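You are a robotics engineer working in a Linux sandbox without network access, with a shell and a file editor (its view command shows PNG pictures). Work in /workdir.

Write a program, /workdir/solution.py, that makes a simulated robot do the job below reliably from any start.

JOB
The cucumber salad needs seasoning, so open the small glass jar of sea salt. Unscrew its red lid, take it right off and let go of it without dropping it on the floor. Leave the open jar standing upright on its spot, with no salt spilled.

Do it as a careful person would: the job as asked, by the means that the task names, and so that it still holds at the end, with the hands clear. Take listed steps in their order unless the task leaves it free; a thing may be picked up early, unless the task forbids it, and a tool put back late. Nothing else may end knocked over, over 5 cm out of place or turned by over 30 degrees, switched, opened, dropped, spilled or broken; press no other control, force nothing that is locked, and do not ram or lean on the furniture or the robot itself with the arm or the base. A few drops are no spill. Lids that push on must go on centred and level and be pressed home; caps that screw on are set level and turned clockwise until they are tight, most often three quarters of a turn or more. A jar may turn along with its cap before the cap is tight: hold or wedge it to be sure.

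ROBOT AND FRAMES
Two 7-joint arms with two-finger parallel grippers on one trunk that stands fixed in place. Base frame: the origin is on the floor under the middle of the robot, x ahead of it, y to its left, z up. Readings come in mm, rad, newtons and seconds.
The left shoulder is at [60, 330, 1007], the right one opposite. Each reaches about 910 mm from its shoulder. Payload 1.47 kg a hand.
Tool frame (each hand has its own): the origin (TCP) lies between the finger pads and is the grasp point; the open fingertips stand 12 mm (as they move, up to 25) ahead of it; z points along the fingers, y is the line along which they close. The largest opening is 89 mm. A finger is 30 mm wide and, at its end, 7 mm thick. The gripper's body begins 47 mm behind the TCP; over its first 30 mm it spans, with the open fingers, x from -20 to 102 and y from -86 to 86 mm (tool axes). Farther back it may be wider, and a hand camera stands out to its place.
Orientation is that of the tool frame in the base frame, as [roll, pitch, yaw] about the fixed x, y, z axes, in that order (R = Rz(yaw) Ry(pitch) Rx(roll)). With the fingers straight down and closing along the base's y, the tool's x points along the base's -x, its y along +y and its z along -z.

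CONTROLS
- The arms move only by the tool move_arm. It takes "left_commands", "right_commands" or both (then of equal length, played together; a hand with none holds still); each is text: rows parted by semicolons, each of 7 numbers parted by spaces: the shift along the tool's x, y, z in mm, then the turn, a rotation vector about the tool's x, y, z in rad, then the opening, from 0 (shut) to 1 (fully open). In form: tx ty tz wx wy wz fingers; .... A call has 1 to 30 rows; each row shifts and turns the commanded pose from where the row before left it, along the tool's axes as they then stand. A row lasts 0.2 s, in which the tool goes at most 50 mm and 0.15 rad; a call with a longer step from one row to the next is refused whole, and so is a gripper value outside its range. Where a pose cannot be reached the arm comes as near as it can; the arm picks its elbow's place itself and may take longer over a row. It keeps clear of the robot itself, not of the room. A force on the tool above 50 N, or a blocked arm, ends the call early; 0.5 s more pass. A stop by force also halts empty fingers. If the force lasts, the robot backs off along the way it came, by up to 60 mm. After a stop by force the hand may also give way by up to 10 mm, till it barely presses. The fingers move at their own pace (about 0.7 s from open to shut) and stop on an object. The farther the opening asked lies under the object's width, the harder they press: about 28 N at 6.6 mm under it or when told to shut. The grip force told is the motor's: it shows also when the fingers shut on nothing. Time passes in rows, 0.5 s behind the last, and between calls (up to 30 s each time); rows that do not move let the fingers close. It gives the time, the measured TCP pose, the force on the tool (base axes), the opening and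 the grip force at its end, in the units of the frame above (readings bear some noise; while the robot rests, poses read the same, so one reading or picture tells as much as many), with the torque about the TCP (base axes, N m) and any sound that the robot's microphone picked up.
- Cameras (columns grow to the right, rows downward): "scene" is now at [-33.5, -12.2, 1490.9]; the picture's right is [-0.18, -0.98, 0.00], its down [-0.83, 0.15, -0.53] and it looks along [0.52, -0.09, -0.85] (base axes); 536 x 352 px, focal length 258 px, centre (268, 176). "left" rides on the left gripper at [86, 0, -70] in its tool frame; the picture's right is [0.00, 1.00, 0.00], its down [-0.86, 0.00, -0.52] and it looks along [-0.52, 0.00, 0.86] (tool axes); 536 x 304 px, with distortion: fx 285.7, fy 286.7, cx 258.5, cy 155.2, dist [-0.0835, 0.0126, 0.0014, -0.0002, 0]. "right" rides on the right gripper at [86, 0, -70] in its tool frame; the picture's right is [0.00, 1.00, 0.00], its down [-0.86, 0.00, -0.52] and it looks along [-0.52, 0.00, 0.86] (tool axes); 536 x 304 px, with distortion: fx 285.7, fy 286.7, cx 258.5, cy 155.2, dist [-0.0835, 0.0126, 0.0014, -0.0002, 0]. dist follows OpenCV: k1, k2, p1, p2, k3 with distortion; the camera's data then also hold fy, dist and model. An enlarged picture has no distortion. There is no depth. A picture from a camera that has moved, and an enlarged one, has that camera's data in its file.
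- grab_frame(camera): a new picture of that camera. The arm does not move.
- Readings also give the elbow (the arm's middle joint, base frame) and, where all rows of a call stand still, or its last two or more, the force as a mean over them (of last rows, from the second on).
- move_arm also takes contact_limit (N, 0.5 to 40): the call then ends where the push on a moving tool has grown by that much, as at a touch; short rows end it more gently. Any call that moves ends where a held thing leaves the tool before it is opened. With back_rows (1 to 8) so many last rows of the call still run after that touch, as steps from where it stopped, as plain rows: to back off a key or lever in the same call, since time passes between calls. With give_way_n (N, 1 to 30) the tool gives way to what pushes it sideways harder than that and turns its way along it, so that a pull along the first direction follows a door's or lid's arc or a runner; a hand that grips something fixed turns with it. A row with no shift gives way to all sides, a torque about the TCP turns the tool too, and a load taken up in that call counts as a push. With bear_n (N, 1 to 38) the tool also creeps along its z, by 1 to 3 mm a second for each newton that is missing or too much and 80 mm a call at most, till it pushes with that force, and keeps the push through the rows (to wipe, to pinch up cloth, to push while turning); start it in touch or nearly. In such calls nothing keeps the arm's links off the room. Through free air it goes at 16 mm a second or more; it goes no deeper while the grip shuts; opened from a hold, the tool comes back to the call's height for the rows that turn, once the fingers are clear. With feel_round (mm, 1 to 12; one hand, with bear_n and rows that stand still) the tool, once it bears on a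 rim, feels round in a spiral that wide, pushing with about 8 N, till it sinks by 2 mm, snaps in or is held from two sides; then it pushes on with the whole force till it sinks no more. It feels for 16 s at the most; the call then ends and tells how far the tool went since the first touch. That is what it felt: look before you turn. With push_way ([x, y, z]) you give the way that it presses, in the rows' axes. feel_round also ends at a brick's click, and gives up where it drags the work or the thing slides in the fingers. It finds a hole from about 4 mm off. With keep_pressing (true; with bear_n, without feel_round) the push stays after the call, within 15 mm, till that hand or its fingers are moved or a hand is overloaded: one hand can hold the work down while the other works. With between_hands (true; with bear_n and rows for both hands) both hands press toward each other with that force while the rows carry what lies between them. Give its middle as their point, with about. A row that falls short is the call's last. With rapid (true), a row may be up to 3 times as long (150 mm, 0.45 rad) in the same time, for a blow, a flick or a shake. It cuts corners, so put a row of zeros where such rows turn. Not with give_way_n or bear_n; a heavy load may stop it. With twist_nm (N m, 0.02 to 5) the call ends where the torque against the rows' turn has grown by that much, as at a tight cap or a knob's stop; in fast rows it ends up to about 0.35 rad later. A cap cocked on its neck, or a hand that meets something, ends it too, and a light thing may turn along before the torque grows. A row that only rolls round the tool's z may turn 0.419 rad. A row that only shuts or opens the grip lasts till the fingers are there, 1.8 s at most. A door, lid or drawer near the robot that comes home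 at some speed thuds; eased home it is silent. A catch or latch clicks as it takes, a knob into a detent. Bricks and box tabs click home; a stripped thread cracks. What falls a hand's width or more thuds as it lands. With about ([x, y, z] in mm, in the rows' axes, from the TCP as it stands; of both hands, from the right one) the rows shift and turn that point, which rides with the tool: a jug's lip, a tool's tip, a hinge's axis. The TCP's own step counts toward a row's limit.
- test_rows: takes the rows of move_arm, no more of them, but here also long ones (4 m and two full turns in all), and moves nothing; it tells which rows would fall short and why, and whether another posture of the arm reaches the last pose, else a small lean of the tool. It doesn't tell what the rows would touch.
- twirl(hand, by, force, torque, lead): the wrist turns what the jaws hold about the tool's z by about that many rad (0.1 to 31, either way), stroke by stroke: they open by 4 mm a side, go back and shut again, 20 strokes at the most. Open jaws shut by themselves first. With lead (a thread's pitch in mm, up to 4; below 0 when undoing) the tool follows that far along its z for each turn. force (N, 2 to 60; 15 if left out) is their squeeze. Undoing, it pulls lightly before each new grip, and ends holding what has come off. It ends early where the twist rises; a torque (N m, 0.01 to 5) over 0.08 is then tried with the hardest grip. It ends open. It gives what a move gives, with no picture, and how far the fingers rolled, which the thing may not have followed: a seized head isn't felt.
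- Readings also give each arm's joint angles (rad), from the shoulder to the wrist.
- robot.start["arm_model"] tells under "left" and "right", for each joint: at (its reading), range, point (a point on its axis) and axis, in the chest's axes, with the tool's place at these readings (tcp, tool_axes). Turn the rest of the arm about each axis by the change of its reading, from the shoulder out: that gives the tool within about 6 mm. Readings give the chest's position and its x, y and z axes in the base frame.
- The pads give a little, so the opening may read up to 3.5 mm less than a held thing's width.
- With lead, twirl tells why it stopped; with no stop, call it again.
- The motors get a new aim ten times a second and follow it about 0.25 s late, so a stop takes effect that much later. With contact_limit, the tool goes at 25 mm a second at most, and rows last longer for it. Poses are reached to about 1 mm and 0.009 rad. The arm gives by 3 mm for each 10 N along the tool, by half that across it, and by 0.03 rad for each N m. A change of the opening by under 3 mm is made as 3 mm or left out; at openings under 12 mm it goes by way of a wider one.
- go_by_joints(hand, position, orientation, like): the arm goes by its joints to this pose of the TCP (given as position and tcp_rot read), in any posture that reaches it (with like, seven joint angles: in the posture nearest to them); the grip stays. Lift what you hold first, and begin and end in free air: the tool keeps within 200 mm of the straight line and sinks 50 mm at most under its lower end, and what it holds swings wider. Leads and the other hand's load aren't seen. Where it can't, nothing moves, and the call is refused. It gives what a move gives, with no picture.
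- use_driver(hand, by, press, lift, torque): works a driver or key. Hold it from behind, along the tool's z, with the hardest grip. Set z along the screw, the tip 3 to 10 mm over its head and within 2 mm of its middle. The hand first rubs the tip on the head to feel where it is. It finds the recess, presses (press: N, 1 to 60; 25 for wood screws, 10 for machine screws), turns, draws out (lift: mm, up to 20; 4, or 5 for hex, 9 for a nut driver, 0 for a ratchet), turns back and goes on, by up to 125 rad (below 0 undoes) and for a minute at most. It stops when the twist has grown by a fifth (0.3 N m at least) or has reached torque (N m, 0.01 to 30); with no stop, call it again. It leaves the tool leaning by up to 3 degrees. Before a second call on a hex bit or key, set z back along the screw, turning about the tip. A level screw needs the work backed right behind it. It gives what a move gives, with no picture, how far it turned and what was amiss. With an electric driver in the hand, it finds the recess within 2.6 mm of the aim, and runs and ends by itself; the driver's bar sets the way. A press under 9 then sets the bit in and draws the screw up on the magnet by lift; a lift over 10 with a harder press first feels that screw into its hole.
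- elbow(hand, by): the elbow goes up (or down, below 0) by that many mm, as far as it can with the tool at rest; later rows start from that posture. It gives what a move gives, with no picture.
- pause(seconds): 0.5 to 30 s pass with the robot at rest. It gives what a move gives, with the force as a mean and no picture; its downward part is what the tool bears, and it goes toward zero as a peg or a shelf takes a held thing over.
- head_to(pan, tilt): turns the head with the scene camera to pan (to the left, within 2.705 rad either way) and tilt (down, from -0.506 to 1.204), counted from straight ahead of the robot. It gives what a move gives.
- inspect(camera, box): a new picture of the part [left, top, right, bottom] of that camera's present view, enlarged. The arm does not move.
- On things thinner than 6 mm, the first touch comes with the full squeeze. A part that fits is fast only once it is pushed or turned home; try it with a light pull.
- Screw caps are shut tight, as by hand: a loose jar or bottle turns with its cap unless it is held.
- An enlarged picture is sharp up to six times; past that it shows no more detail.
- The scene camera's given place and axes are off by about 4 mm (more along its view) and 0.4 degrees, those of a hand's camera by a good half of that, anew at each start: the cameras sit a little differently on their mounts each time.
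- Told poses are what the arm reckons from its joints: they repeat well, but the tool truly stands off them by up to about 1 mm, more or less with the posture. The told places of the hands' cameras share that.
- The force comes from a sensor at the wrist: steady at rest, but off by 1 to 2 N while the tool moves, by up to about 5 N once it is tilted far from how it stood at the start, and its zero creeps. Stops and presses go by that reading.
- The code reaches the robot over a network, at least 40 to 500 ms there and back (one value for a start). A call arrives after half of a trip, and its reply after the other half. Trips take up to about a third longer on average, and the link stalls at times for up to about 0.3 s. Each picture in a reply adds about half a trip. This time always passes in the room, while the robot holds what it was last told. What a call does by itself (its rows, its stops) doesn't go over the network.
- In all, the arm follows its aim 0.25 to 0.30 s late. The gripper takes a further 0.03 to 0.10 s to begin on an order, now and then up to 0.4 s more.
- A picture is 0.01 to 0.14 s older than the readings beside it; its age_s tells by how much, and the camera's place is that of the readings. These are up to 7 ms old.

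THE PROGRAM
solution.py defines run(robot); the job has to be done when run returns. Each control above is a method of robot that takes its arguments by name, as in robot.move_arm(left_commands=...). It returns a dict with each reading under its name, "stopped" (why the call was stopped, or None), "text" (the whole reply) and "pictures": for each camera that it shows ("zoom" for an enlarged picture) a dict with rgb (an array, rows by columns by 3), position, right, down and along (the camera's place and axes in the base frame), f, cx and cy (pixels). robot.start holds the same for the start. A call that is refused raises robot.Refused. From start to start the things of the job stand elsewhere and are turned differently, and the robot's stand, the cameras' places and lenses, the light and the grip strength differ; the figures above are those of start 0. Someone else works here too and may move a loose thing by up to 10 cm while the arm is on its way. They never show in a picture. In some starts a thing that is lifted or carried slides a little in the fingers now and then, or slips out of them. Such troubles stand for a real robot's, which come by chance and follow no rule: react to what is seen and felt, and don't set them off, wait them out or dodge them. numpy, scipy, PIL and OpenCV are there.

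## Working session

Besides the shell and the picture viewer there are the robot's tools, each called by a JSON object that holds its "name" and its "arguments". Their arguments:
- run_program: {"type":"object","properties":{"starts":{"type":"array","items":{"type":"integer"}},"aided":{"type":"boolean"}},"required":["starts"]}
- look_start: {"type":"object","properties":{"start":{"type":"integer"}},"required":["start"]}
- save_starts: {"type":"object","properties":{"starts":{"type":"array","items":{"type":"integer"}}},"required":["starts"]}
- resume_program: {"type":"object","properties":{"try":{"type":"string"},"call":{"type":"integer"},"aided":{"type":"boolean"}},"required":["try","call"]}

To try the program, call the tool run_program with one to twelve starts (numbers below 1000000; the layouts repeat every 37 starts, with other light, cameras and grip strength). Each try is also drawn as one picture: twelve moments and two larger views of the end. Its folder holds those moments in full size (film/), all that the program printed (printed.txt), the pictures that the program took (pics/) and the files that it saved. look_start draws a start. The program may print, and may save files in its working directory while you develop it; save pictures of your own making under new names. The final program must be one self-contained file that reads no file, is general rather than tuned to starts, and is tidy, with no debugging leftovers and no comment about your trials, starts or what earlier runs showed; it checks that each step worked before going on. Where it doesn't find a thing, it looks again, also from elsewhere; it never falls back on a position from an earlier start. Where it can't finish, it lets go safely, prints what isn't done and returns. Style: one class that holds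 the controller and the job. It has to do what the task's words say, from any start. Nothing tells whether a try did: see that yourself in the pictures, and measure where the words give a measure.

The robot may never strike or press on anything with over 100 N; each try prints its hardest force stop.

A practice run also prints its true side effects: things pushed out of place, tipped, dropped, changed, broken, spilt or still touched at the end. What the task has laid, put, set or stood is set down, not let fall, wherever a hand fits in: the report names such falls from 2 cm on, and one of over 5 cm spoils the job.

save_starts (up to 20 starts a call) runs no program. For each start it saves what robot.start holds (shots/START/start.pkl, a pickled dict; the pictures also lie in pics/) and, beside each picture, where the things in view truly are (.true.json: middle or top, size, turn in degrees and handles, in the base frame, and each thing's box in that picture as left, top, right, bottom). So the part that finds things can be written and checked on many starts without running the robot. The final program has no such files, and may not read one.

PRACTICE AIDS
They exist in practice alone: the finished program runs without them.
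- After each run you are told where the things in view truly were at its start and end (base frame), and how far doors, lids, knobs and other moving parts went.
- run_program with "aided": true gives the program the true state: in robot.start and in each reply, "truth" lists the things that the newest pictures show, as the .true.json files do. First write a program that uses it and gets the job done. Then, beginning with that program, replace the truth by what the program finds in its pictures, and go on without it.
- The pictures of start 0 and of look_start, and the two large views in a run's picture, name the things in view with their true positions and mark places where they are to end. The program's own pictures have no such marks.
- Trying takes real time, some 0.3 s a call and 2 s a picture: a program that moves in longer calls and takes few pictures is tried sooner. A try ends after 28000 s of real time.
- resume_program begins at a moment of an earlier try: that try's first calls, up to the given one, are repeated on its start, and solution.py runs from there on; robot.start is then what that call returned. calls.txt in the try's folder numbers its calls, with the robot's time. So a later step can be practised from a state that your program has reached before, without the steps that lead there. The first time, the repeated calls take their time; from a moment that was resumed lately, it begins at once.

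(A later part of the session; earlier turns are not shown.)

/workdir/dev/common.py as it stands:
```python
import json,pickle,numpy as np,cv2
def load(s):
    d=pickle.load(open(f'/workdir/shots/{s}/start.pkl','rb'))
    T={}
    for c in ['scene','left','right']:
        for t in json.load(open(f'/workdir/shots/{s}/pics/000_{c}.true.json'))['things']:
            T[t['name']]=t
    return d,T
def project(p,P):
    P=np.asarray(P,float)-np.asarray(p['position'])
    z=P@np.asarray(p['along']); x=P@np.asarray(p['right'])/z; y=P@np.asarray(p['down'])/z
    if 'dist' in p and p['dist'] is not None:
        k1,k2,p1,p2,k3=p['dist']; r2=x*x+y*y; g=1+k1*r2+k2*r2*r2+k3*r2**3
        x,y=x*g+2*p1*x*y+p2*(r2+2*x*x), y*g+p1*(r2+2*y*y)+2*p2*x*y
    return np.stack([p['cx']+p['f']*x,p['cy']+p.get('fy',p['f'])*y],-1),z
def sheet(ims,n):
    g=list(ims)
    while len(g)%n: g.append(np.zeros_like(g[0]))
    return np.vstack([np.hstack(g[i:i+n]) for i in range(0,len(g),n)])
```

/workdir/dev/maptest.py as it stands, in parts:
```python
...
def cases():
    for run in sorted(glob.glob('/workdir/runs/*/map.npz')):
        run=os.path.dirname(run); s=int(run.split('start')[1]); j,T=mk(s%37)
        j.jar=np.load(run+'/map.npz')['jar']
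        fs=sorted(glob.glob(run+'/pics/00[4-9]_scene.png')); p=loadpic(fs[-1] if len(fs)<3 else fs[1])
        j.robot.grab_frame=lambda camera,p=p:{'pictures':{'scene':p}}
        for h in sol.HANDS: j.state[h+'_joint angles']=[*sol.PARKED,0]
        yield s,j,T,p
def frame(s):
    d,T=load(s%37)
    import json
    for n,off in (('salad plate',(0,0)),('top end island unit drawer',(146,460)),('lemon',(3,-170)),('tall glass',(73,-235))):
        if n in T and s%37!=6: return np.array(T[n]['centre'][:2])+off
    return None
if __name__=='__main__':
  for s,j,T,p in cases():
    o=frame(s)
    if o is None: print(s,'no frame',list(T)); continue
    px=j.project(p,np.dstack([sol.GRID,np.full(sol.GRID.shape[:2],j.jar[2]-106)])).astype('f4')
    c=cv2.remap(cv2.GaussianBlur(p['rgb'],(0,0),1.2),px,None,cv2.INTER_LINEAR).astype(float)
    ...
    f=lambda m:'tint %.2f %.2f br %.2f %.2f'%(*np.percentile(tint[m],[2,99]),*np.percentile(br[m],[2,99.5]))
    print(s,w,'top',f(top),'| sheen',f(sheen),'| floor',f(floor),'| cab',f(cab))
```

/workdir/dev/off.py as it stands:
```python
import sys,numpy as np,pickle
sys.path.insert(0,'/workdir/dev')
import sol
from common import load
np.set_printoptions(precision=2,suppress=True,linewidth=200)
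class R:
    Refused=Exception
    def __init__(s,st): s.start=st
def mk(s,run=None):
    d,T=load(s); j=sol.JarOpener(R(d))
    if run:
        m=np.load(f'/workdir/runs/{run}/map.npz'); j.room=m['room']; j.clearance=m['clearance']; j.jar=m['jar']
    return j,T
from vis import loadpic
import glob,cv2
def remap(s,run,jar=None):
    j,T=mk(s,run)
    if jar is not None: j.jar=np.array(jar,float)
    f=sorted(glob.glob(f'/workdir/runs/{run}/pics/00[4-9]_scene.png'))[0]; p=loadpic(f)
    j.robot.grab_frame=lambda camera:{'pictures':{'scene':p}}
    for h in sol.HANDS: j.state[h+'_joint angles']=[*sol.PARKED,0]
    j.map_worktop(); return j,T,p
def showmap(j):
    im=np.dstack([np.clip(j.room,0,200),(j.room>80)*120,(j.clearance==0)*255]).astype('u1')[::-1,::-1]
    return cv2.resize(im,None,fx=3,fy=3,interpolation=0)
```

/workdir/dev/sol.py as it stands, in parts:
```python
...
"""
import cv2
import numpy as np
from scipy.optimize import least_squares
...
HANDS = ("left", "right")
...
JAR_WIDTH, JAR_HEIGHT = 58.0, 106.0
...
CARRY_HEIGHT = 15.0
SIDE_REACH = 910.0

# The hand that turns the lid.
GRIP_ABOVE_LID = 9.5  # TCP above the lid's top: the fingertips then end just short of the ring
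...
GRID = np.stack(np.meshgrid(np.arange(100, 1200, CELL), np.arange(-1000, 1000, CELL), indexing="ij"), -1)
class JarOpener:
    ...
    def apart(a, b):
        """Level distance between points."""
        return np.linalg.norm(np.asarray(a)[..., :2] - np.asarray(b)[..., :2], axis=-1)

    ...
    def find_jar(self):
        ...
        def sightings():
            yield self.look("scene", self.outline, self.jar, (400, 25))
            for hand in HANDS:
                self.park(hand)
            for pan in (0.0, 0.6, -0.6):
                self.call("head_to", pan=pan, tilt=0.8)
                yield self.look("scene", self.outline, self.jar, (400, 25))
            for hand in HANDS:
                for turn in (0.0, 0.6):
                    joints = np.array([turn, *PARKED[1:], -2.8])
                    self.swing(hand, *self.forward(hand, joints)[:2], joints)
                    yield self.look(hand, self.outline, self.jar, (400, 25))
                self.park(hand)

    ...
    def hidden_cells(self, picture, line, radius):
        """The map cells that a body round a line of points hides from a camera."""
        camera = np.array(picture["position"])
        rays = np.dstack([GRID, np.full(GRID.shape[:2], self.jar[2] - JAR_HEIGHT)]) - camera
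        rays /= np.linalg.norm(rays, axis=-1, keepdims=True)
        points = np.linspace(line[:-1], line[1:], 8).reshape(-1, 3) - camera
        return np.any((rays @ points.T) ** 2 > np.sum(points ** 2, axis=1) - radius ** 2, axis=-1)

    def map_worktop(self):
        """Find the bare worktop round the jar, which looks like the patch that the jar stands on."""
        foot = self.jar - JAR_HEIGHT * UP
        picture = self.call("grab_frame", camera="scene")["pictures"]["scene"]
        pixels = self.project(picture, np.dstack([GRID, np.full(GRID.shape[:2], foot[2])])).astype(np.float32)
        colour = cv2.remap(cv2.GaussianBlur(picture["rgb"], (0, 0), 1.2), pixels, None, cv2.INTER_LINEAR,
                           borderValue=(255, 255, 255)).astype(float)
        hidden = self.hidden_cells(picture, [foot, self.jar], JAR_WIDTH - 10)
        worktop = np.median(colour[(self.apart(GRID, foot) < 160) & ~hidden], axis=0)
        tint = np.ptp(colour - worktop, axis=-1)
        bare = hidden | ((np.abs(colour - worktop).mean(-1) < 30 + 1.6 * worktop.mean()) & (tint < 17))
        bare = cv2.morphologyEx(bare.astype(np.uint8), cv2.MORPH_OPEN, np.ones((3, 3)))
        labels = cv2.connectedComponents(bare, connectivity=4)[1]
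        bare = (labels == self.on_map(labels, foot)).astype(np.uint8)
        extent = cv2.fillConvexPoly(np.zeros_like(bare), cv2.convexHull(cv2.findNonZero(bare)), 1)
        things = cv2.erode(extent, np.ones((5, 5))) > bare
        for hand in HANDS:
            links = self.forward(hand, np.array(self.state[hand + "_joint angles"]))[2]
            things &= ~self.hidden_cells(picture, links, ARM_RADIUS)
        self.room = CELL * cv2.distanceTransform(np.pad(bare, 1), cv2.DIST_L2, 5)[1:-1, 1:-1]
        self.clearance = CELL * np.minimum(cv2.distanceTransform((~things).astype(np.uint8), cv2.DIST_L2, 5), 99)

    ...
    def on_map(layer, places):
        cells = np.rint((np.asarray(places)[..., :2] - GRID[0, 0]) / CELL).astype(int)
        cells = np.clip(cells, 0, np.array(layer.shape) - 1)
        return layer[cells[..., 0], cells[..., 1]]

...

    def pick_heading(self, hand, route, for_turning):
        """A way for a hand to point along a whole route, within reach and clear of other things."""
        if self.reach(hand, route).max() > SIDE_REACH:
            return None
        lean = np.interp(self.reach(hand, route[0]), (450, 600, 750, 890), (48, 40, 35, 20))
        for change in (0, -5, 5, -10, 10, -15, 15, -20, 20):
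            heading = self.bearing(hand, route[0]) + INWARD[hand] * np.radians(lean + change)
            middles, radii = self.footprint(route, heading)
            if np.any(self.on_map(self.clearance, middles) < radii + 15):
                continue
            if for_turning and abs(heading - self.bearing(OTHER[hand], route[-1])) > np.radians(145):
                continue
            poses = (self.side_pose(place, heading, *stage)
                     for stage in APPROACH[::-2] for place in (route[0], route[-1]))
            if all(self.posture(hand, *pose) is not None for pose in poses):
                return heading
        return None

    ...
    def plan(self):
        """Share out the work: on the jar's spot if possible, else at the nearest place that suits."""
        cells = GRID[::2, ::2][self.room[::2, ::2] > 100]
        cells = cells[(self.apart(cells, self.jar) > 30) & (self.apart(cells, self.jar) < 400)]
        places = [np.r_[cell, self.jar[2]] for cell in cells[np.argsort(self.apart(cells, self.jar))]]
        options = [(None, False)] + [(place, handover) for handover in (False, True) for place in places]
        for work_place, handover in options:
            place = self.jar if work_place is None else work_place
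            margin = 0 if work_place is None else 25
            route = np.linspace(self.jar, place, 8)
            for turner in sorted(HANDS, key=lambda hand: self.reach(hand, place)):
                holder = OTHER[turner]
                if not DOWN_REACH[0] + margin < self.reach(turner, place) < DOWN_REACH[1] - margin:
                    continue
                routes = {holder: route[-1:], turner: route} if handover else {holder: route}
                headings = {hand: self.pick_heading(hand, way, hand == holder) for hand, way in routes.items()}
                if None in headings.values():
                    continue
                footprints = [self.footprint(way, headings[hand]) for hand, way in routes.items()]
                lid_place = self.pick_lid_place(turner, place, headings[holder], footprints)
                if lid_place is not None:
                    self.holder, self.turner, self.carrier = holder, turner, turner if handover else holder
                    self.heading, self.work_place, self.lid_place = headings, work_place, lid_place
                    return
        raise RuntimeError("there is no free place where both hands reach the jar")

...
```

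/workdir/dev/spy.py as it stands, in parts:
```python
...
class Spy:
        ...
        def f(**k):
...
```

```bash
cd /workdir/dev; python - <<'E'
s=open('maptest.py').read()
s=s.replace("""    o=frame(s)
    if o is None: print(s,'no frame',list(T)); continue
""","""    if s%37==6: continue
""")
s=s.replace("    X,Y=","""    m=((c.min(-1)>0.75*np.percentile(c.min(-1)[j.apart(sol.GRID,[750,350])<150],90))&(j.apart(sol.GRID,[750,350])<200)).astype('u1')
    n,l,st,ce=cv2.connectedComponentsWithStats(m); k=1+np.argmax(st[1:,4]); o=np.round((sol.GRID[l==k].mean(0)-[15,0])/50)*50
    X,Y=""")
s=s.replace("print(s,w,","print(s,o,w,").replace("'| cab',f(cab))","'| cab',f(cab))\n    v=np.dstack([np.clip(tint*600,0,255),np.clip(br*150+60,0,255),((tint<0.22)&(br<1.1)&(br>-0.8))*255*vis]).astype('u1')[::-1,::-1]; ims.append(cv2.resize(v,None,fx=1.5,fy=1.5))\n  from common import sheet\n  cv2.imwrite('m.png',sheet(ims,5))").replace("if __name__=='__main__':","if __name__=='__main__':\n  ims=[]")
open('maptest.py','w').write(s)
E
python maptest.py
```

```text
5 [800. 300.] [26. 22. 14.] top tint 0.00 0.10 br -0.27 0.33 | sheen tint 0.02 0.19 br -0.11 0.84 | floor tint 0.07 0.42 br 0.48 0.89 | cab tint 0.03 0.36 br 0.74 1.65
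0 [700. 400.] [25. 21. 15.] top tint 0.00 0.11 br -0.35 0.47 | sheen tint 0.02 0.17 br -0.03 0.96 | floor tint 0.33 0.48 br 0.37 0.61 | cab tint 0.01 0.50 br 0.43 1.80
1 [800. 300.] [24. 19. 12.] top tint 0.00 0.13 br -0.30 0.38 | sheen tint 0.02 0.18 br -0.13 0.86 | floor tint 0.23 0.53 br 0.36 0.75 | cab tint 0.01 0.41 br 0.67 1.64
2 [800. 400.] [30. 27. 20.] top tint 0.01 0.10 br -0.33 0.30 | sheen tint 0.01 0.11 br -0.01 0.80 | floor tint 0.33 0.49 br 0.34 0.52 | cab tint 0.03 0.38 br 0.98 1.59
25 [700. 350.] [25. 21. 15.] top tint 0.00 0.09 br -0.29 0.37 | sheen tint 0.01 0.09 br 0.00 0.80 | floor tint 0.32 0.47 br 0.42 0.73 | cab tint 0.02 0.45 br 0.58 1.73
4 [850. 350.] [29. 23. 14.] top tint 0.00 0.53 br -0.31 0.28 | sheen tint 0.02 0.23 br 0.03 0.78 | floor tint 0.26 0.54 br 0.36 0.61 | cab tint 0.02 0.36 br 1.07 1.62
10 [800. 450.] [33. 26. 18.] top tint 0.01 0.21 br -0.37 0.49 | sheen tint 0.08 0.35 br -0.03 0.83 | floor tint 0.10 0.47 br -0.25 0.54 | cab tint 0.00 0.11 br 1.07 1.47
11 [750. 400.] [36. 29. 19.] top tint 0.00 0.09 br -0.32 0.37 | sheen tint 0.01 0.16 br -0.06 0.77 | floor tint 0.15 0.45 br 0.09 0.64 | cab tint 0.02 0.30 br 1.07 1.55
12 [800. 350.] [30. 24. 16.] top tint 0.00 0.36 br -0.30 0.34 | sheen tint 0.02 0.19 br 0.09 0.77 | floor tint 0.33 0.48 br 0.41 0.57 | cab tint 0.02 0.44 br 0.60 1.55
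13 [750. 300.] [23. 20. 15.] top tint 0.00 0.09 br -0.28 0.34 | sheen tint 0.01 0.08 br -0.14 0.82 | floor tint 0.32 0.46 br 0.43 0.70 | cab tint 0.03 0.38 br 0.78 1.64
14 [800. 300.] [34. 28. 18.] top tint 0.00 0.10 br -0.27 0.32 | sheen tint 0.02 0.27 br -0.04 0.87 | floor tint 0.30 0.46 br 0.41 0.61 | cab tint 0.01 0.39 br 0.67 1.60
15 [700. 350.] [23. 18. 11.] top tint 0.00 0.09 br -0.31 0.38 | sheen tint 0.02 0.19 br 0.06 0.86 | floor tint 0.36 0.50 br 0.38 0.68 | cab tint 0.02 0.47 br 0.55 1.96
16 [850. 350.] [24. 19. 12.] top tint 0.01 0.11 br -0.33 0.30 | sheen tint 0.01 0.12 br 0.02 0.75 | floor tint 0.10 0.49 br 0.36 1.09 | cab tint 0.00 0.09 br 0.30 1.58
3 [750. 300.] [24. 19. 13.] top tint 0.00 0.20 br -0.28 0.40 | sheen tint 0.01 0.11 br 0.02 0.88 | floor tint 0.32 0.48 br 0.45 0.69 | cab tint 0.01 0.39 br 0.69 1.64
7 [750. 350.] [29. 24. 16.] top tint 0.00 0.10 br -0.28 0.33 | sheen tint 0.03 0.19 br 0.05 0.77 | floor tint 0.33 0.48 br 0.38 0.61 | cab tint 0.01 0.46 br 0.50 1.48
8 [750. 350.] [26. 21. 14.] top tint 0.01 0.10 br -0.30 0.32 | sheen tint 0.01 0.13 br -0.01 0.74 | floor tint 0.33 0.49 br 0.40 0.57 | cab tint 0.02 0.44 br 0.52 1.49
9 [850. 300.] [27. 23. 14.] top tint 0.00 0.13 br -0.29 0.27 | sheen tint 0.02 0.19 br -0.12 0.78 | floor tint 0.07 0.51 br 0.36 0.94 | cab tint 0.02 0.40 br 0.60 1.60
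54 [750. 350.] [26. 22. 15.] top tint 0.01 0.10 br -0.32 0.34 | sheen tint 0.02 0.15 br -0.07 0.85 | floor tint 0.25 0.46 br 0.38 0.64 | cab tint 0.02 0.38 br 0.63 1.58
55 [700. 400.] [30. 26. 18.] top tint 0.00 0.10 br -0.35 0.42 | sheen tint 0.00 0.09 br -0.06 0.89 | floor tint 0.33 0.46 br 0.40 0.65 | cab tint 0.02 0.49 br 0.38 1.58
56 [750. 350.] [21. 18. 12.] top tint 0.00 0.10 br -0.29 0.33 | sheen tint 0.01 0.18 br 0.05 0.84 | floor tint 0.39 0.50 br 0.41 0.68 | cab tint 0.03 0.48 br 0.60 1.60
57 [800. 300.] [29. 23. 15.] top tint 0.00 0.12 br -0.33 0.34 | sheen tint 0.02 0.27 br -0.17 0.83 | floor tint 0.28 0.50 br 0.40 0.61 | cab tint 0.01 0.40 br 0.68 1.60
58 [800. 350.] [22. 18. 12.] top tint 0.00 0.12 br -0.27 0.32 | sheen tint 0.01 0.09 br -0.04 0.76 | floor tint 0.10 0.54 br 0.20 0.95 | cab tint 0.02 0.13 br 1.10 1.59
59 [800. 350.] [33. 30. 25.] top tint 0.01 0.08 br -0.33 0.38 | sheen tint 0.01 0.07 br -0.02 0.75 | floor tint 0.14 0.45 br 0.38 0.76 | cab tint 0.01 0.38 br 1.03 1.55
60 [750. 350.] [31. 27. 18.] top tint 0.01 0.09 br -0.27 0.33 | sheen tint 0.03 0.23 br 0.06 0.78 | floor tint 0.24 0.46 br 0.23 0.60 | cab tint 0.03 0.41 br 0.57 1.52
61 [750. 350.] [25. 22. 15.] top tint 0.00 0.09 br -0.31 0.38 | sheen tint 0.02 0.13 br 0.09 0.86 | floor tint 0.30 0.49 br 0.40 0.63 | cab tint 0.02 0.38 br 0.67 1.66
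63 [750. 400.] [31. 26. 17.] top tint 0.00 0.09 br -0.33 0.32 | sheen tint 0.01 0.16 br 0.00 0.79 | floor tint 0.33 0.49 br 0.36 0.52 | cab tint 0.02 0.44 br 0.49 1.59
64 [700. 350.] [28. 23. 16.] top tint 0.00 0.11 br -0.31 0.38 | sheen tint 0.01 0.19 br 0.07 0.88 | floor tint 0.35 0.50 br 0.40 0.70 | cab tint 0.02 0.46 br 0.57 1.61
65 [700. 300.] [24. 21. 13.] top tint 0.00 0.13 br -0.27 0.34 | sheen tint 0.02 0.29 br 0.04 0.82 | floor tint 0.40 0.52 br 0.44 0.77 | cab tint 0.05 0.48 br 0.72 1.71
66 [750. 350.] [25. 21. 15.] top tint 0.00 0.12 br -0.30 0.34 | sheen tint 0.01 0.19 br 0.07 0.81 | floor tint 0.39 0.51 br 0.40 0.62 | cab tint 0.02 0.49 br 0.54 1.57
```

View /workdir/dev/m.png

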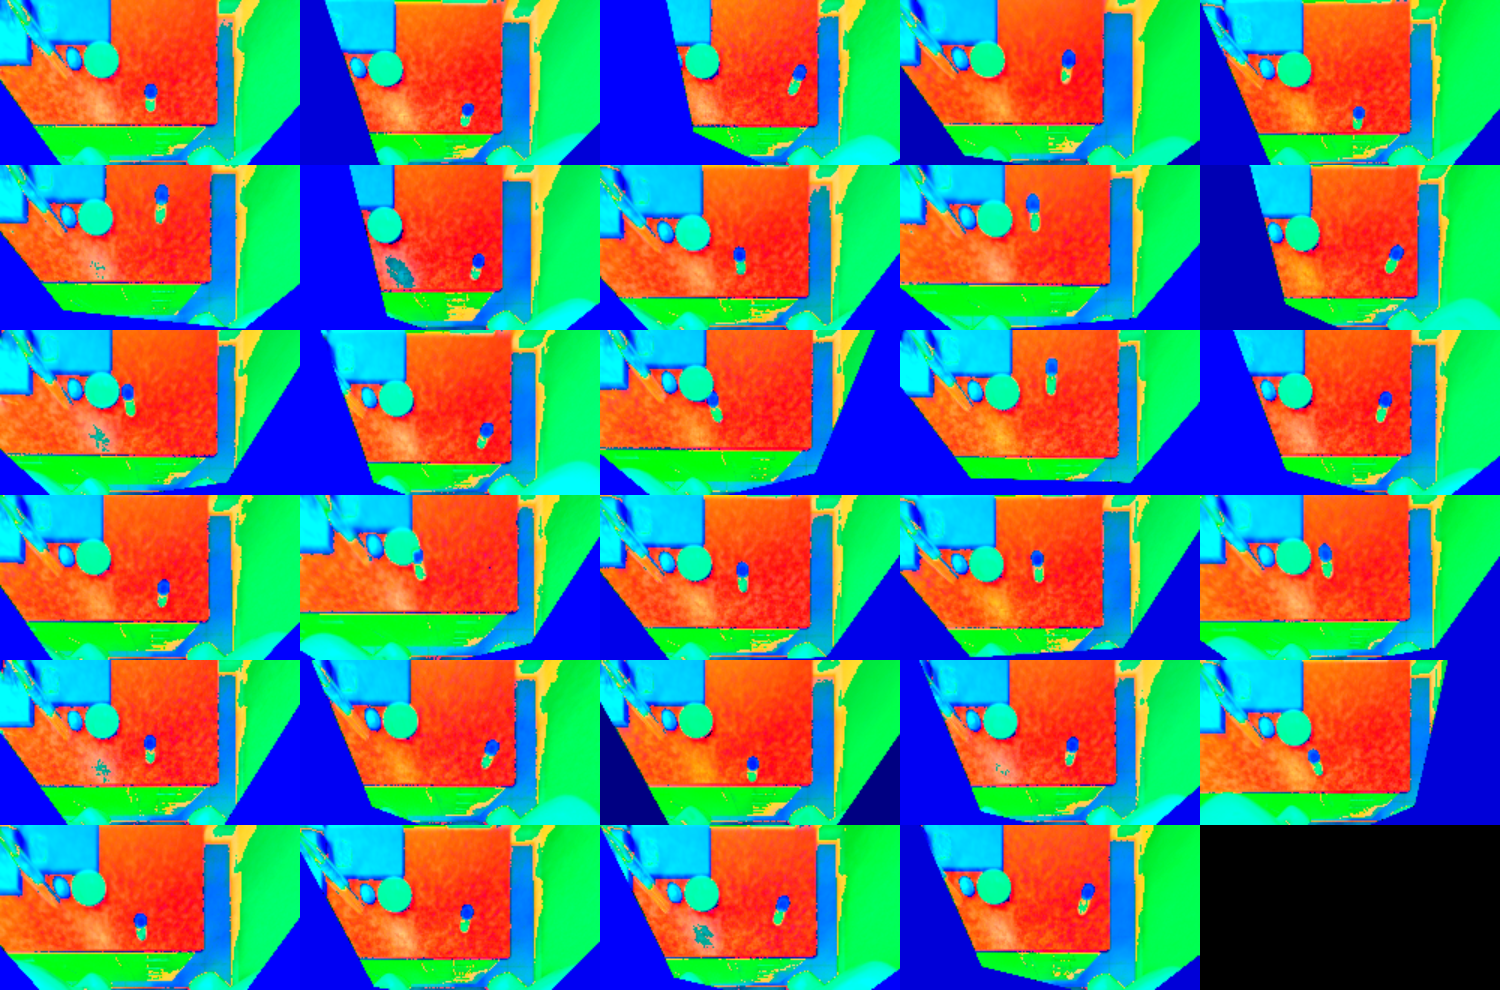

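```bash
cd /workdir; python - <<'E'
s=open('dev/sol.py').read()
a=s.index("        colour = cv2.remap("); b=s.index("        for hand in HANDS:\n            links")
s=s[:a]+'''        smooth = cv2.GaussianBlur(picture["rgb"], (0, 0), 1.2)
        colour = np.log(8.0 + cv2.remap(smooth, pixels, None, cv2.INTER_LINEAR, borderValue=(255, 255, 255)))
        hidden = self.hidden_cells(picture, [foot, self.jar], JAR_WIDTH - 10)
        colour -= np.median(colour[(self.apart(GRID, foot) < 160) & ~hidden], axis=0)
        tint, shade = np.ptp(colour, axis=-1), np.abs(colour.mean(-1))
        plain = (hidden | ((tint < 0.2) & (shade < 0.55))).astype(np.uint8)
        labels = cv2.connectedComponents(cv2.morphologyEx(plain, cv2.MORPH_OPEN, np.ones((5, 5))))[1]
        corners = cv2.convexHull(cv2.findNonZero((labels == self.on_map(labels, foot)).astype(np.uint8)))
        extent = cv2.fillConvexPoly(np.zeros_like(plain), corners, 1)
        bare = extent & (plain | ((tint < 0.45) & (shade < 1.15)))  # with the sheen of the lamps
        things = cv2.erode(extent, np.ones((5, 5))) > bare
'''+s[b:]
open('dev/sol.py','w').write(s)
E
cd dev; cat > maptest2.py <<'E'
from maptest import *
from common import sheet
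import time
ims=[]
for s,j,T,p in cases():
    j.map_worktop(); im=showmap(j); ims.append(cv2.resize(im,(300,165),interpolation=cv2.INTER_AREA))
    j0=j.jar.copy(); out=[]
    for d in [(0,0)]+[(100*np.cos(a),100*np.sin(a)) for a in np.arange(8)*np.pi/4]:
        j.jar=j0+[*d,0]; t=time.time()
        if j.on_map(j.room,j.jar)<35: out.append('-'); continue
        try:
            j.plan(); out.append(j.holder[0]+('' if j.work_place is None else ('C' if j.carrier==j.holder else 'H')+'%d'%j.apart(j.work_place,j.jar))+'/%d'%j.apart(j.lid_place,j.jar if j.work_place is None else j.work_place))
        except RuntimeError as e: out.append('FAIL%s'%j.jar[:2].round())
    print(s,j0.round(),' '.join(out))
cv2.imwrite('m.png',sheet(ims,5))
E
python maptest2.py
```

```text
5 [ 476.  -10. 1035.] l/135 l/135 r/137 r/135 r/137 - l/137 l/135 l/136
0 [ 376. -106. 1021.] l/135 l/135 l/135 l/135 - - - l/141 l/137
1 [ 582. -285. 1025.] l/138 lC42/136 l/135 l/135 l/135 l/140 l/148 rC334/136 rC332/136
2 [ 661. -109. 1023.] lC51/136 lC144/142 lC145/136 lC95/136 l/135 l/135 l/139 l/144 lC112/144
25 [ 355.  -55. 1033.] l/136 l/135 r/135 r/135 - - - l/136 l/135
4 [ 827.  -71. 1021.] lC218/136 FAIL[927. -71.] rH320/270 rC235/136 lC185/136 lC127/136 lC136/136 rC328/136 rC374/136
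6 [ 541.  423. 1030.] r/135 rH65/260 rH116/261 rH75/151 rH33/169 r/135 r/136 r/135 r/135
10 [ 449. -166. 1033.] l/135 l/142 l/136 l/135 l/138 - l/145 lC40/150 l/141
11 [ 485.   54. 1028.] r/135 r/135 r/135 r/136 r/135 r/135 l/135 l/135 l/135
12 [ 773.   89. 1030.] rC161/136 FAIL[873.  89.] FAIL[844. 159.] rC136/136 rC82/136 rC73/136 rC129/136 lC194/136 rC254/136
13 [ 496. -266. 1026.] l/135 l/137 l/135 l/135 l/135 l/140 l/138 l/143 l/150
14 [ 641.  120. 1023.] r/135 rC122/136 FAIL[711. 191.] FAIL[641. 220.] r/135 r/140 r/136 rC72/136 rC122/136
15 [ 429. -211. 1025.] l/136 l/136 l/135 l/135 l/135 - l/140 l/152 l/150
16 [ 605.  203. 1031.] r/138 rC66/136 r/135 r/137 r/136 r/138 r/135 r/136 rC55/136
3 [ 784.  -16. 1030.] rC217/136 rC306/141 rC249/141 rC172/141 rC121/136 lC112/136 lC107/136 lC165/136 rC311/136
6 [ 541.  423. 1030.] r/135 rH65/260 rH116/261 rH75/151 rH33/169 r/135 r/136 r/135 r/135
7 [ 600. -206. 1028.] l/136 lC62/136 lC51/136 l/135 l/135 l/135 l/141 lC32/186 lC35/152
8 [ 480.  -80. 1014.] l/136 l/136 l/136 r/135 l/135 - l/136 l/136 l/135
9 [ 654.  183. 1035.] r/135 rC119/136 - r/135 r/136 r/137 r/137 rC56/136 rC108/136
54 [ 572.   36. 1026.] r/135 rC95/136 rC40/136 r/138 r/136 r/135 l/135 l/135 lC67/136
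55 [ 637.   67. 1027.] rC49/136 rC137/136 rC88/136 r/135 r/136 r/136 l/136 lC63/136 lC139/136
56 [ 666.  136. 1016.] rC46/136 rC146/136 FAIL[737. 207.] FAIL[666. 236.] r/135 r/135 r/135 rC89/136 rC138/136
57 [ 525.   -5. 1027.] l/135 lC66/136 r/135 r/135 r/135 l/135 l/135 l/135 l/135
58 [ 501. -242. 1022.] l/138 l/138 l/135 l/137 l/135 l/138 l/142 l/149 l/146
59 [ 410.  -21. 1028.] l/135 l/135 r/135 r/135 - - - l/135 l/135
60 [ 514. -132. 1026.] l/135 l/135 l/135 l/135 l/135 l/137 l/135 l/137 l/136
61 [ 450.  200. 1022.] r/136 r/136 r/135 r/136 r/136 r/136 r/135 r/135 r/135
63 [ 456.   46. 1023.] r/135 r/135 r/135 r/135 r/135 - l/136 l/135 l/135
64 [ 501. -100. 1031.] l/135 l/135 l/135 l/135 l/135 l/135 l/135 l/135 l/135
65 [ 550. -190. 1025.] l/135 l/135 l/136 l/135 l/135 l/135 l/136 l/138 l/142
66 [ 619. -215. 1027.] l/140 lC79/144 lC69/136 l/135 l/135 l/135 rC206/136 lC55/189 lC67/147
```

View /workdir/dev/m.png

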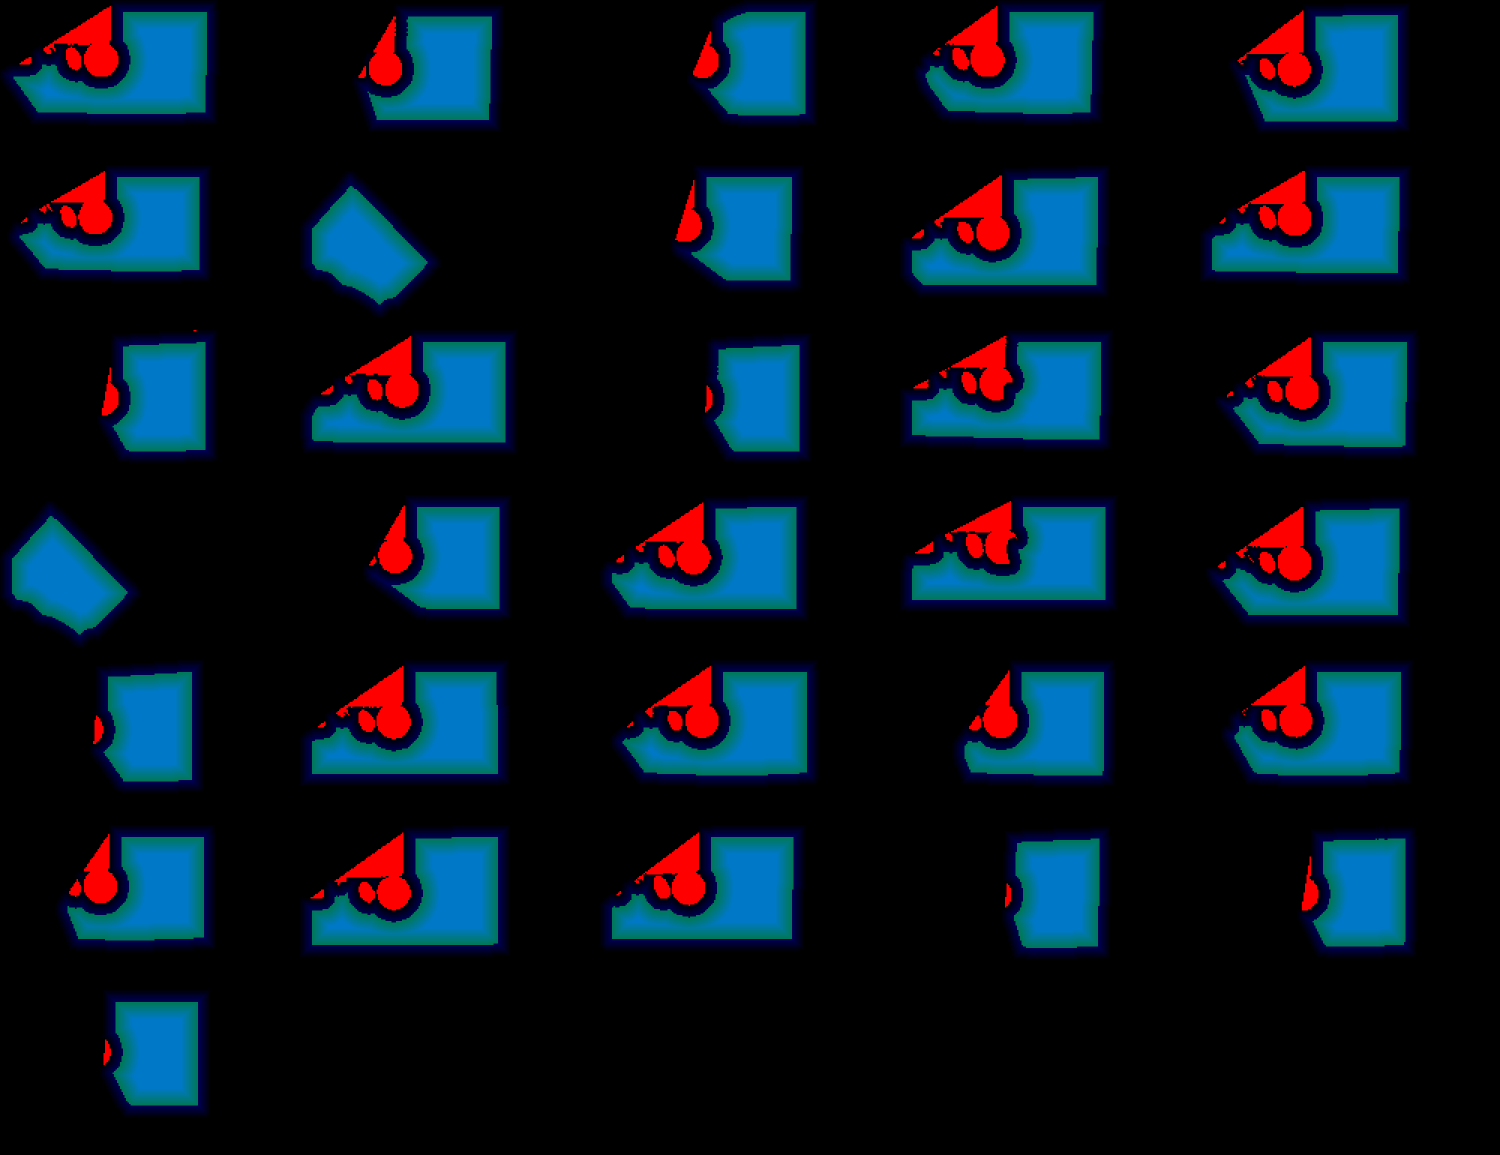

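```bash
cd /workdir; python - <<'E'
s=open('dev/sol.py').read()
def rep(old,new):
    global s
    assert s.count(old)==1,(s.count(old),old)
    s=s.replace(old,new)
rep("def pick_heading(self, hand, route, for_turning):","def pick_heading(self, hand, route, for_turning, berth):")
rep("self.on_map(self.clearance, middles) < radii + 15)","self.on_map(self.clearance, middles) < radii + berth)")
rep('''        options = [(None, False)] + [(place, handover) for handover in (False, True) for place in places]
        for work_place, handover in options:
''','''        options = [(None, False)] + [(place, handover) for handover in (False, True) for place in places]
        for berth, (work_place, handover) in itertools.product(BERTHS, options):
''')
rep("headings = {hand: self.pick_heading(hand, way, hand == holder) for hand, way in routes.items()}","headings = {hand: self.pick_heading(hand, way, hand == holder, berth)\n                            for hand, way in routes.items()}")
rep("import cv2\n","import itertools\n\nimport cv2\n")
rep("SIDE_REACH = 910.0\n","SIDE_REACH = 910.0\nBERTHS = (15.0, -35.0)  # kept from other things; where room is short, the hand's rim may overhang them\n")
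open('dev/sol.py','w').write(s)
E
cd dev; python maptest2.py | egrep "^(4|12|14|56|6|9) "; cd ..; cat dev/sol.py dev/spy.py > solution.py; python -c "import solution"
```

```text
4 [ 827.  -71. 1021.] lC218/136 FAIL[927. -71.] rH320/270 rC235/136 lC185/136 lC127/136 lC136/136 rC328/136 rC374/136
6 [ 541.  423. 1030.] r/135 rH65/260 rH116/261 rH75/151 rH33/169 r/135 r/136 r/135 r/135
12 [ 773.   89. 1030.] rC161/136 rH267/270 rH212/270 rC136/136 rC82/136 rC73/136 rC129/136 lC194/136 rC254/136
14 [ 641.  120. 1023.] r/135 rC122/136 rC91/136 r/136 r/135 r/140 r/136 rC72/136 rC122/136
6 [ 541.  423. 1030.] r/135 rH65/260 rH116/261 rH75/151 rH33/169 r/135 r/136 r/135 r/135
9 [ 654.  183. 1035.] r/135 rC119/136 - r/135 r/136 r/137 r/137 rC56/136 rC108/136
56 [ 666.  136. 1016.] rC46/136 rC146/136 rC117/136 r/137 r/135 r/135 r/135 rC89/136 rC138/136
```

{"name": "run_program", "arguments": {"starts": [1029,1030,1031,1032,1033,1034,1035,1021,1003,1005,1010,1015]}}

```text
start 1029: the program ran to its end; ended at 91 s after 57 calls; force stops 0; side effects: none; picture: runs/009_start1029/film.png
truly, at the start (base frame, mm): salt jar middle [492.0, 74.0, 971.0], turned 146.0 degrees; red lid middle [492.0, 74.0, 1019.0], turned 146.0 degrees
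truly, at the end (base frame, mm): salt jar middle [496.0, 74.0, 971.0], turned 143.0 degrees; red lid middle [560.0, 190.0, 927.0], turned 28.0 degrees; top end island unit drawer middle [607.0, -110.0, 788.0], slid to 0.0 (shut 0.0, open 475.0)
truly, parts that move: top end island unit drawer slides from 0 (shut) to 475 (open) mm: 0 at the start, 0 to 0 on the way, 0 at the end; second end island unit drawer slides from 0 (shut) to 475 (open) mm: 0 at the start, 0 to 0 on the way, 0 at the end
    PLAN holder right carrier right {'right': 85} work None lid [560. 190.] 0.0s
The jar stands open on its spot and its lid lies on the worktop.

start 1030: the program ran to its end; ended at 102 s after 57 calls; force stops 0; side effects: none; picture: runs/009_start1030/film.png
truly, at the start (base frame, mm): salt jar middle [501.0, 138.0, 971.0], turned 114.0 degrees; red lid middle [501.0, 138.0, 1019.0], turned 114.0 degrees
truly, at the end (base frame, mm): salt jar middle [502.0, 138.0, 971.0], turned 113.0 degrees; red lid middle [620.0, 200.0, 927.0], turned -2.0 degrees; top end island unit drawer middle [607.0, -60.0, 788.0], slid to 0.0 (shut 0.0, open 475.0)
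truly, parts that move: top end island unit drawer slides from 0 (shut) to 475 (open) mm: 0 at the start, 0 to 0 on the way, 0 at the end; second end island unit drawer slides from 0 (shut) to 475 (open) mm: 0 at the start, 0 to 0 on the way, 0 at the end
    PLAN holder right carrier right {'right': 85} work None lid [620. 200.] 0.0s
The jar stands open on its spot and its lid lies on the worktop.

start 1031: the program ran to its end; ended at 87 s after 58 calls; force stops 0; side effects: none; picture: runs/009_start1031/film.png
truly, at the start (base frame, mm): salt jar middle [573.0, -74.0, 971.0], turned 118.0 degrees; red lid middle [573.0, -74.0, 1019.0], turned 118.0 degrees
truly, at the end (base frame, mm): salt jar middle [575.0, -74.0, 971.0], turned 119.0 degrees; red lid middle [620.0, -200.0, 927.0], turned 4.0 degrees; salad plate middle [753.0, 300.0, 932.0], turned -90.0 degrees
truly, parts that move: top end island unit drawer slides from 0 (shut) to 475 (open) mm: 0 at the start, 0 to 0 on the way, 0 at the end; second end island unit drawer slides from 0 (shut) to 475 (open) mm: 0 at the start, 0 to 0 on the way, 0 at the end
    PLAN holder left carrier left {'left': -76} work None lid [ 620. -200.] 0.0s
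The jar stands open on its spot and its lid lies on the worktop.

start 1032: the program ran to its end; ended at 92 s after 60 calls; force stops 0; side effects: none; picture: runs/009_start1032/film.png
truly, at the start (base frame, mm): salt jar middle [592.0, -219.0, 971.0], turned -21.0 degrees; red lid middle [592.0, -219.0, 1019.0], turned -21.0 degrees
truly, at the end (base frame, mm): salt jar middle [591.0, -219.0, 971.0], turned -22.0 degrees; red lid middle [502.0, -321.0, 927.0], turned -137.0 degrees; top end island unit drawer middle [657.0, -110.0, 788.0], slid to 0.0 (shut 0.0, open 475.0)
truly, parts that move: top end island unit drawer slides from 0 (shut) to 475 (open) mm: 0 at the start, 0 to 0 on the way, 0 at the end; second end island unit drawer slides from 0 (shut) to 475 (open) mm: 0 at the start, 0 to 0 on the way, 0 at the end
    PLAN holder left carrier left {'left': -78} work None lid [ 500. -320.] 0.0s
The jar stands open on its spot and its lid lies on the worktop.

start 1033: the program ran to its end; ended at 87 s after 58 calls; force stops 0; side effects: none; picture: runs/009_start1033/film.png
truly, at the start (base frame, mm): salt jar middle [384.0, -139.0, 971.0], turned -70.0 degrees; red lid middle [384.0, -139.0, 1019.0], turned -70.0 degrees
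truly, at the end (base frame, mm): salt jar middle [385.0, -138.0, 971.0], turned -70.0 degrees; red lid middle [499.0, -200.0, 927.0], turned 166.0 degrees; top end island unit drawer middle [557.0, -60.0, 788.0], slid to 0.0 (shut 0.0, open 475.0)
truly, parts that move: top end island unit drawer slides from 0 (shut) to 475 (open) mm: 0 at the start, 0 to 0 on the way, 0 at the end; second end island unit drawer slides from 0 (shut) to 475 (open) mm: 0 at the start, 0 to 0 on the way, 0 at the end
    PLAN holder left carrier left {'left': -98} work None lid [ 500. -200.] 0.0s
The jar stands open on its spot and its lid lies on the worktop.

start 1034: the program ran to its end; ended at 107 s after 58 calls; force stops 0; side effects: none; picture: runs/009_start1034/film.png
truly, at the start (base frame, mm): salt jar middle [445.0, 162.0, 971.0], turned 68.0 degrees; red lid middle [445.0, 162.0, 1019.0], turned 68.0 degrees
truly, at the end (base frame, mm): salt jar middle [446.0, 162.0, 971.0], turned 68.0 degrees; red lid middle [441.0, 301.0, 927.0], turned -47.0 degrees; top end island unit drawer middle [557.0, -110.0, 788.0], slid to 0.0 (shut 0.0, open 475.0); tall glass middle [630.0, 585.0, 995.0], turned -90.0 degrees
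truly, parts that move: top end island unit drawer slides from 0 (shut) to 475 (open) mm: 0 at the start, 0 to 0 on the way, 0 at the end; second end island unit drawer slides from 0 (shut) to 475 (open) mm: 0 at the start, 0 to 0 on the way, 0 at the end
    PLAN holder right carrier right {'right': 92} work None lid [440. 300.] 0.0s
The jar stands open on its spot and its lid lies on the worktop.

start 1035: the program ran to its end; ended at 89 s after 57 calls; force stops 0; side effects: none; picture: runs/009_start1035/film.png
truly, at the start (base frame, mm): salt jar middle [453.0, 32.0, 971.0], turned -103.0 degrees; red lid middle [453.0, 32.0, 1019.0], turned -103.0 degrees
truly, at the end (base frame, mm): salt jar middle [452.0, 32.0, 971.0], turned -103.0 degrees; red lid middle [549.0, 129.0, 927.0], turned 142.0 degrees; top end island unit drawer middle [607.0, -110.0, 788.0], slid to 0.0 (shut 0.0, open 475.0)
truly, parts that move: top end island unit drawer slides from 0 (shut) to 475 (open) mm: 0 at the start, 0 to 0 on the way, 0 at the end; second end island unit drawer slides from 0 (shut) to 475 (open) mm: 0 at the start, 0 to 0 on the way, 0 at the end
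    PLAN holder right carrier right {'right': 86} work None lid [550. 130.] 0.0s
The jar stands open on its spot and its lid lies on the worktop.

start 1021: the program ran to its end; ended at 95 s after 61 calls; force stops 0; side effects: none; picture: runs/009_start1021/film.png
truly, at the start (base frame, mm): salt jar middle [406.0, -13.0, 971.0], turned -174.0 degrees; red lid middle [406.0, -13.0, 1019.0], turned -174.0 degrees
truly, at the end (base frame, mm): salt jar middle [405.0, -13.0, 971.0], turned -174.0 degrees; red lid middle [510.0, -98.0, 927.0], turned 104.0 degrees
truly, parts that move: top end island unit drawer slides from 0 (shut) to 475 (open) mm: 0 at the start, 0 to 0 on the way, 0 at the end; second end island unit drawer slides from 0 (shut) to 475 (open) mm: 0 at the start, 0 to 0 on the way, 0 at the end
    PLAN holder left carrier left {'left': -91} work None lid [ 510. -100.] 0.0s
The jar stands open on its spot and its lid lies on the worktop.

start 1003: the program ran to its end; ended at 122 s after 70 calls; force stops 0; side effects: none; picture: runs/009_start1003/film.png
truly, at the start (base frame, mm): salt jar middle [821.0, -65.0, 971.0], turned 77.0 degrees
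truly, at the end (base frame, mm): salt jar middle [821.0, -64.0, 971.0], turned 80.0 degrees; salad plate middle [803.0, 350.0, 932.0], turned -90.0 degrees; top end island unit drawer middle [657.0, -110.0, 788.0], slid to 0.0 (shut 0.0, open 475.0); red lid middle [551.0, -259.0, 927.0], turned -37.0 degrees
truly, parts that move: top end island unit drawer slides from 0 (shut) to 475 (open) mm: 0 at the start, 0 to 0 on the way, 0 at the end; second end island unit drawer slides from 0 (shut) to 475 (open) mm: 0 at the start, 0 to 0 on the way, 0 at the end
    PLAN holder left carrier left {'left': -55} work [ 620.  -140.  1031.2] lid [ 550. -260.] 0.0s
The jar stands open on its spot and its lid lies on the worktop.

start 1005: the program ran to its end; ended at 85 s after 59 calls; force stops 0; side effects: none; picture: runs/009_start1005/film.png
truly, at the start (base frame, mm): salt jar middle [537.0, 425.0, 971.0], turned -111.0 degrees; red lid middle [537.0, 425.0, 1019.0], turned -111.0 degrees
truly, at the end (base frame, mm): salt jar middle [537.0, 424.0, 971.0], turned -111.0 degrees; red lid middle [631.0, 520.0, 927.0], turned 135.0 degrees; top end island unit drawer middle [507.0, 422.0, 788.0], slid to 0.0 (shut 0.0, open 475.0); salad plate middle [285.0, 851.0, 932.0], turned -45.0 degrees
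truly, parts that move: top end island unit drawer slides from 0 (shut) to 475 (open) mm: 0 at the start, 0 to 0 on the way, 0 at the end; second end island unit drawer slides from 0 (shut) to 475 (open) mm: 0 at the start, 0 to 0 on the way, 0 at the end
    PLAN holder right carrier right {'right': 78} work None lid [630. 520.] 0.0s
The jar stands open on its spot and its lid lies on the worktop.

start 1010: the program ran to its end; ended at 89 s after 59 calls; force stops 0; side effects: none; picture: runs/009_start1010/film.png
truly, at the start (base frame, mm): salt jar middle [484.0, 46.0, 971.0], turned 77.0 degrees; red lid middle [484.0, 46.0, 1019.0], turned 77.0 degrees
truly, at the end (base frame, mm): salt jar middle [484.0, 46.0, 971.0], turned 77.0 degrees; red lid middle [461.0, 181.0, 927.0], turned -38.0 degrees; top end island unit drawer middle [557.0, -110.0, 788.0], slid to 0.0 (shut 0.0, open 475.0); tall glass middle [630.0, 585.0, 995.0], turned -90.0 degrees
truly, parts that move: top end island unit drawer slides from 0 (shut) to 475 (open) mm: 0 at the start, 0 to 0 on the way, 0 at the end; second end island unit drawer slides from 0 (shut) to 475 (open) mm: 0 at the start, 0 to 0 on the way, 0 at the end
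    PLAN holder right carrier right {'right': 83} work None lid [460. 180.] 0.0s
The jar stands open on its spot and its lid lies on the worktop.

start 1015: the program ran to its end; ended at 98 s after 58 calls; force stops 0; side effects: none; picture: runs/009_start1015/film.png
truly, at the start (base frame, mm): salt jar middle [607.0, 215.0, 971.0], turned -128.0 degrees; red lid middle [607.0, 215.0, 1019.0], turned -128.0 degrees
truly, at the end (base frame, mm): salt jar middle [605.0, 215.0, 971.0], turned -127.0 degrees; red lid middle [540.0, 341.0, 927.0], turned 117.0 degrees; top end island unit drawer middle [657.0, -110.0, 788.0], slid to 0.0 (shut 0.0, open 475.0); salad plate middle [803.0, 350.0, 932.0], turned -90.0 degrees
truly, parts that move: top end island unit drawer slides from 0 (shut) to 475 (open) mm: 0 at the start, 0 to 0 on the way, 0 at the end; second end island unit drawer slides from 0 (shut) to 475 (open) mm: 0 at the start, 0 to 0 on the way, 0 at the end
    PLAN holder right carrier right {'right': 78} work None lid [540. 340.] 0.0s
The jar stands open on its spot and its lid lies on the worktop.
```

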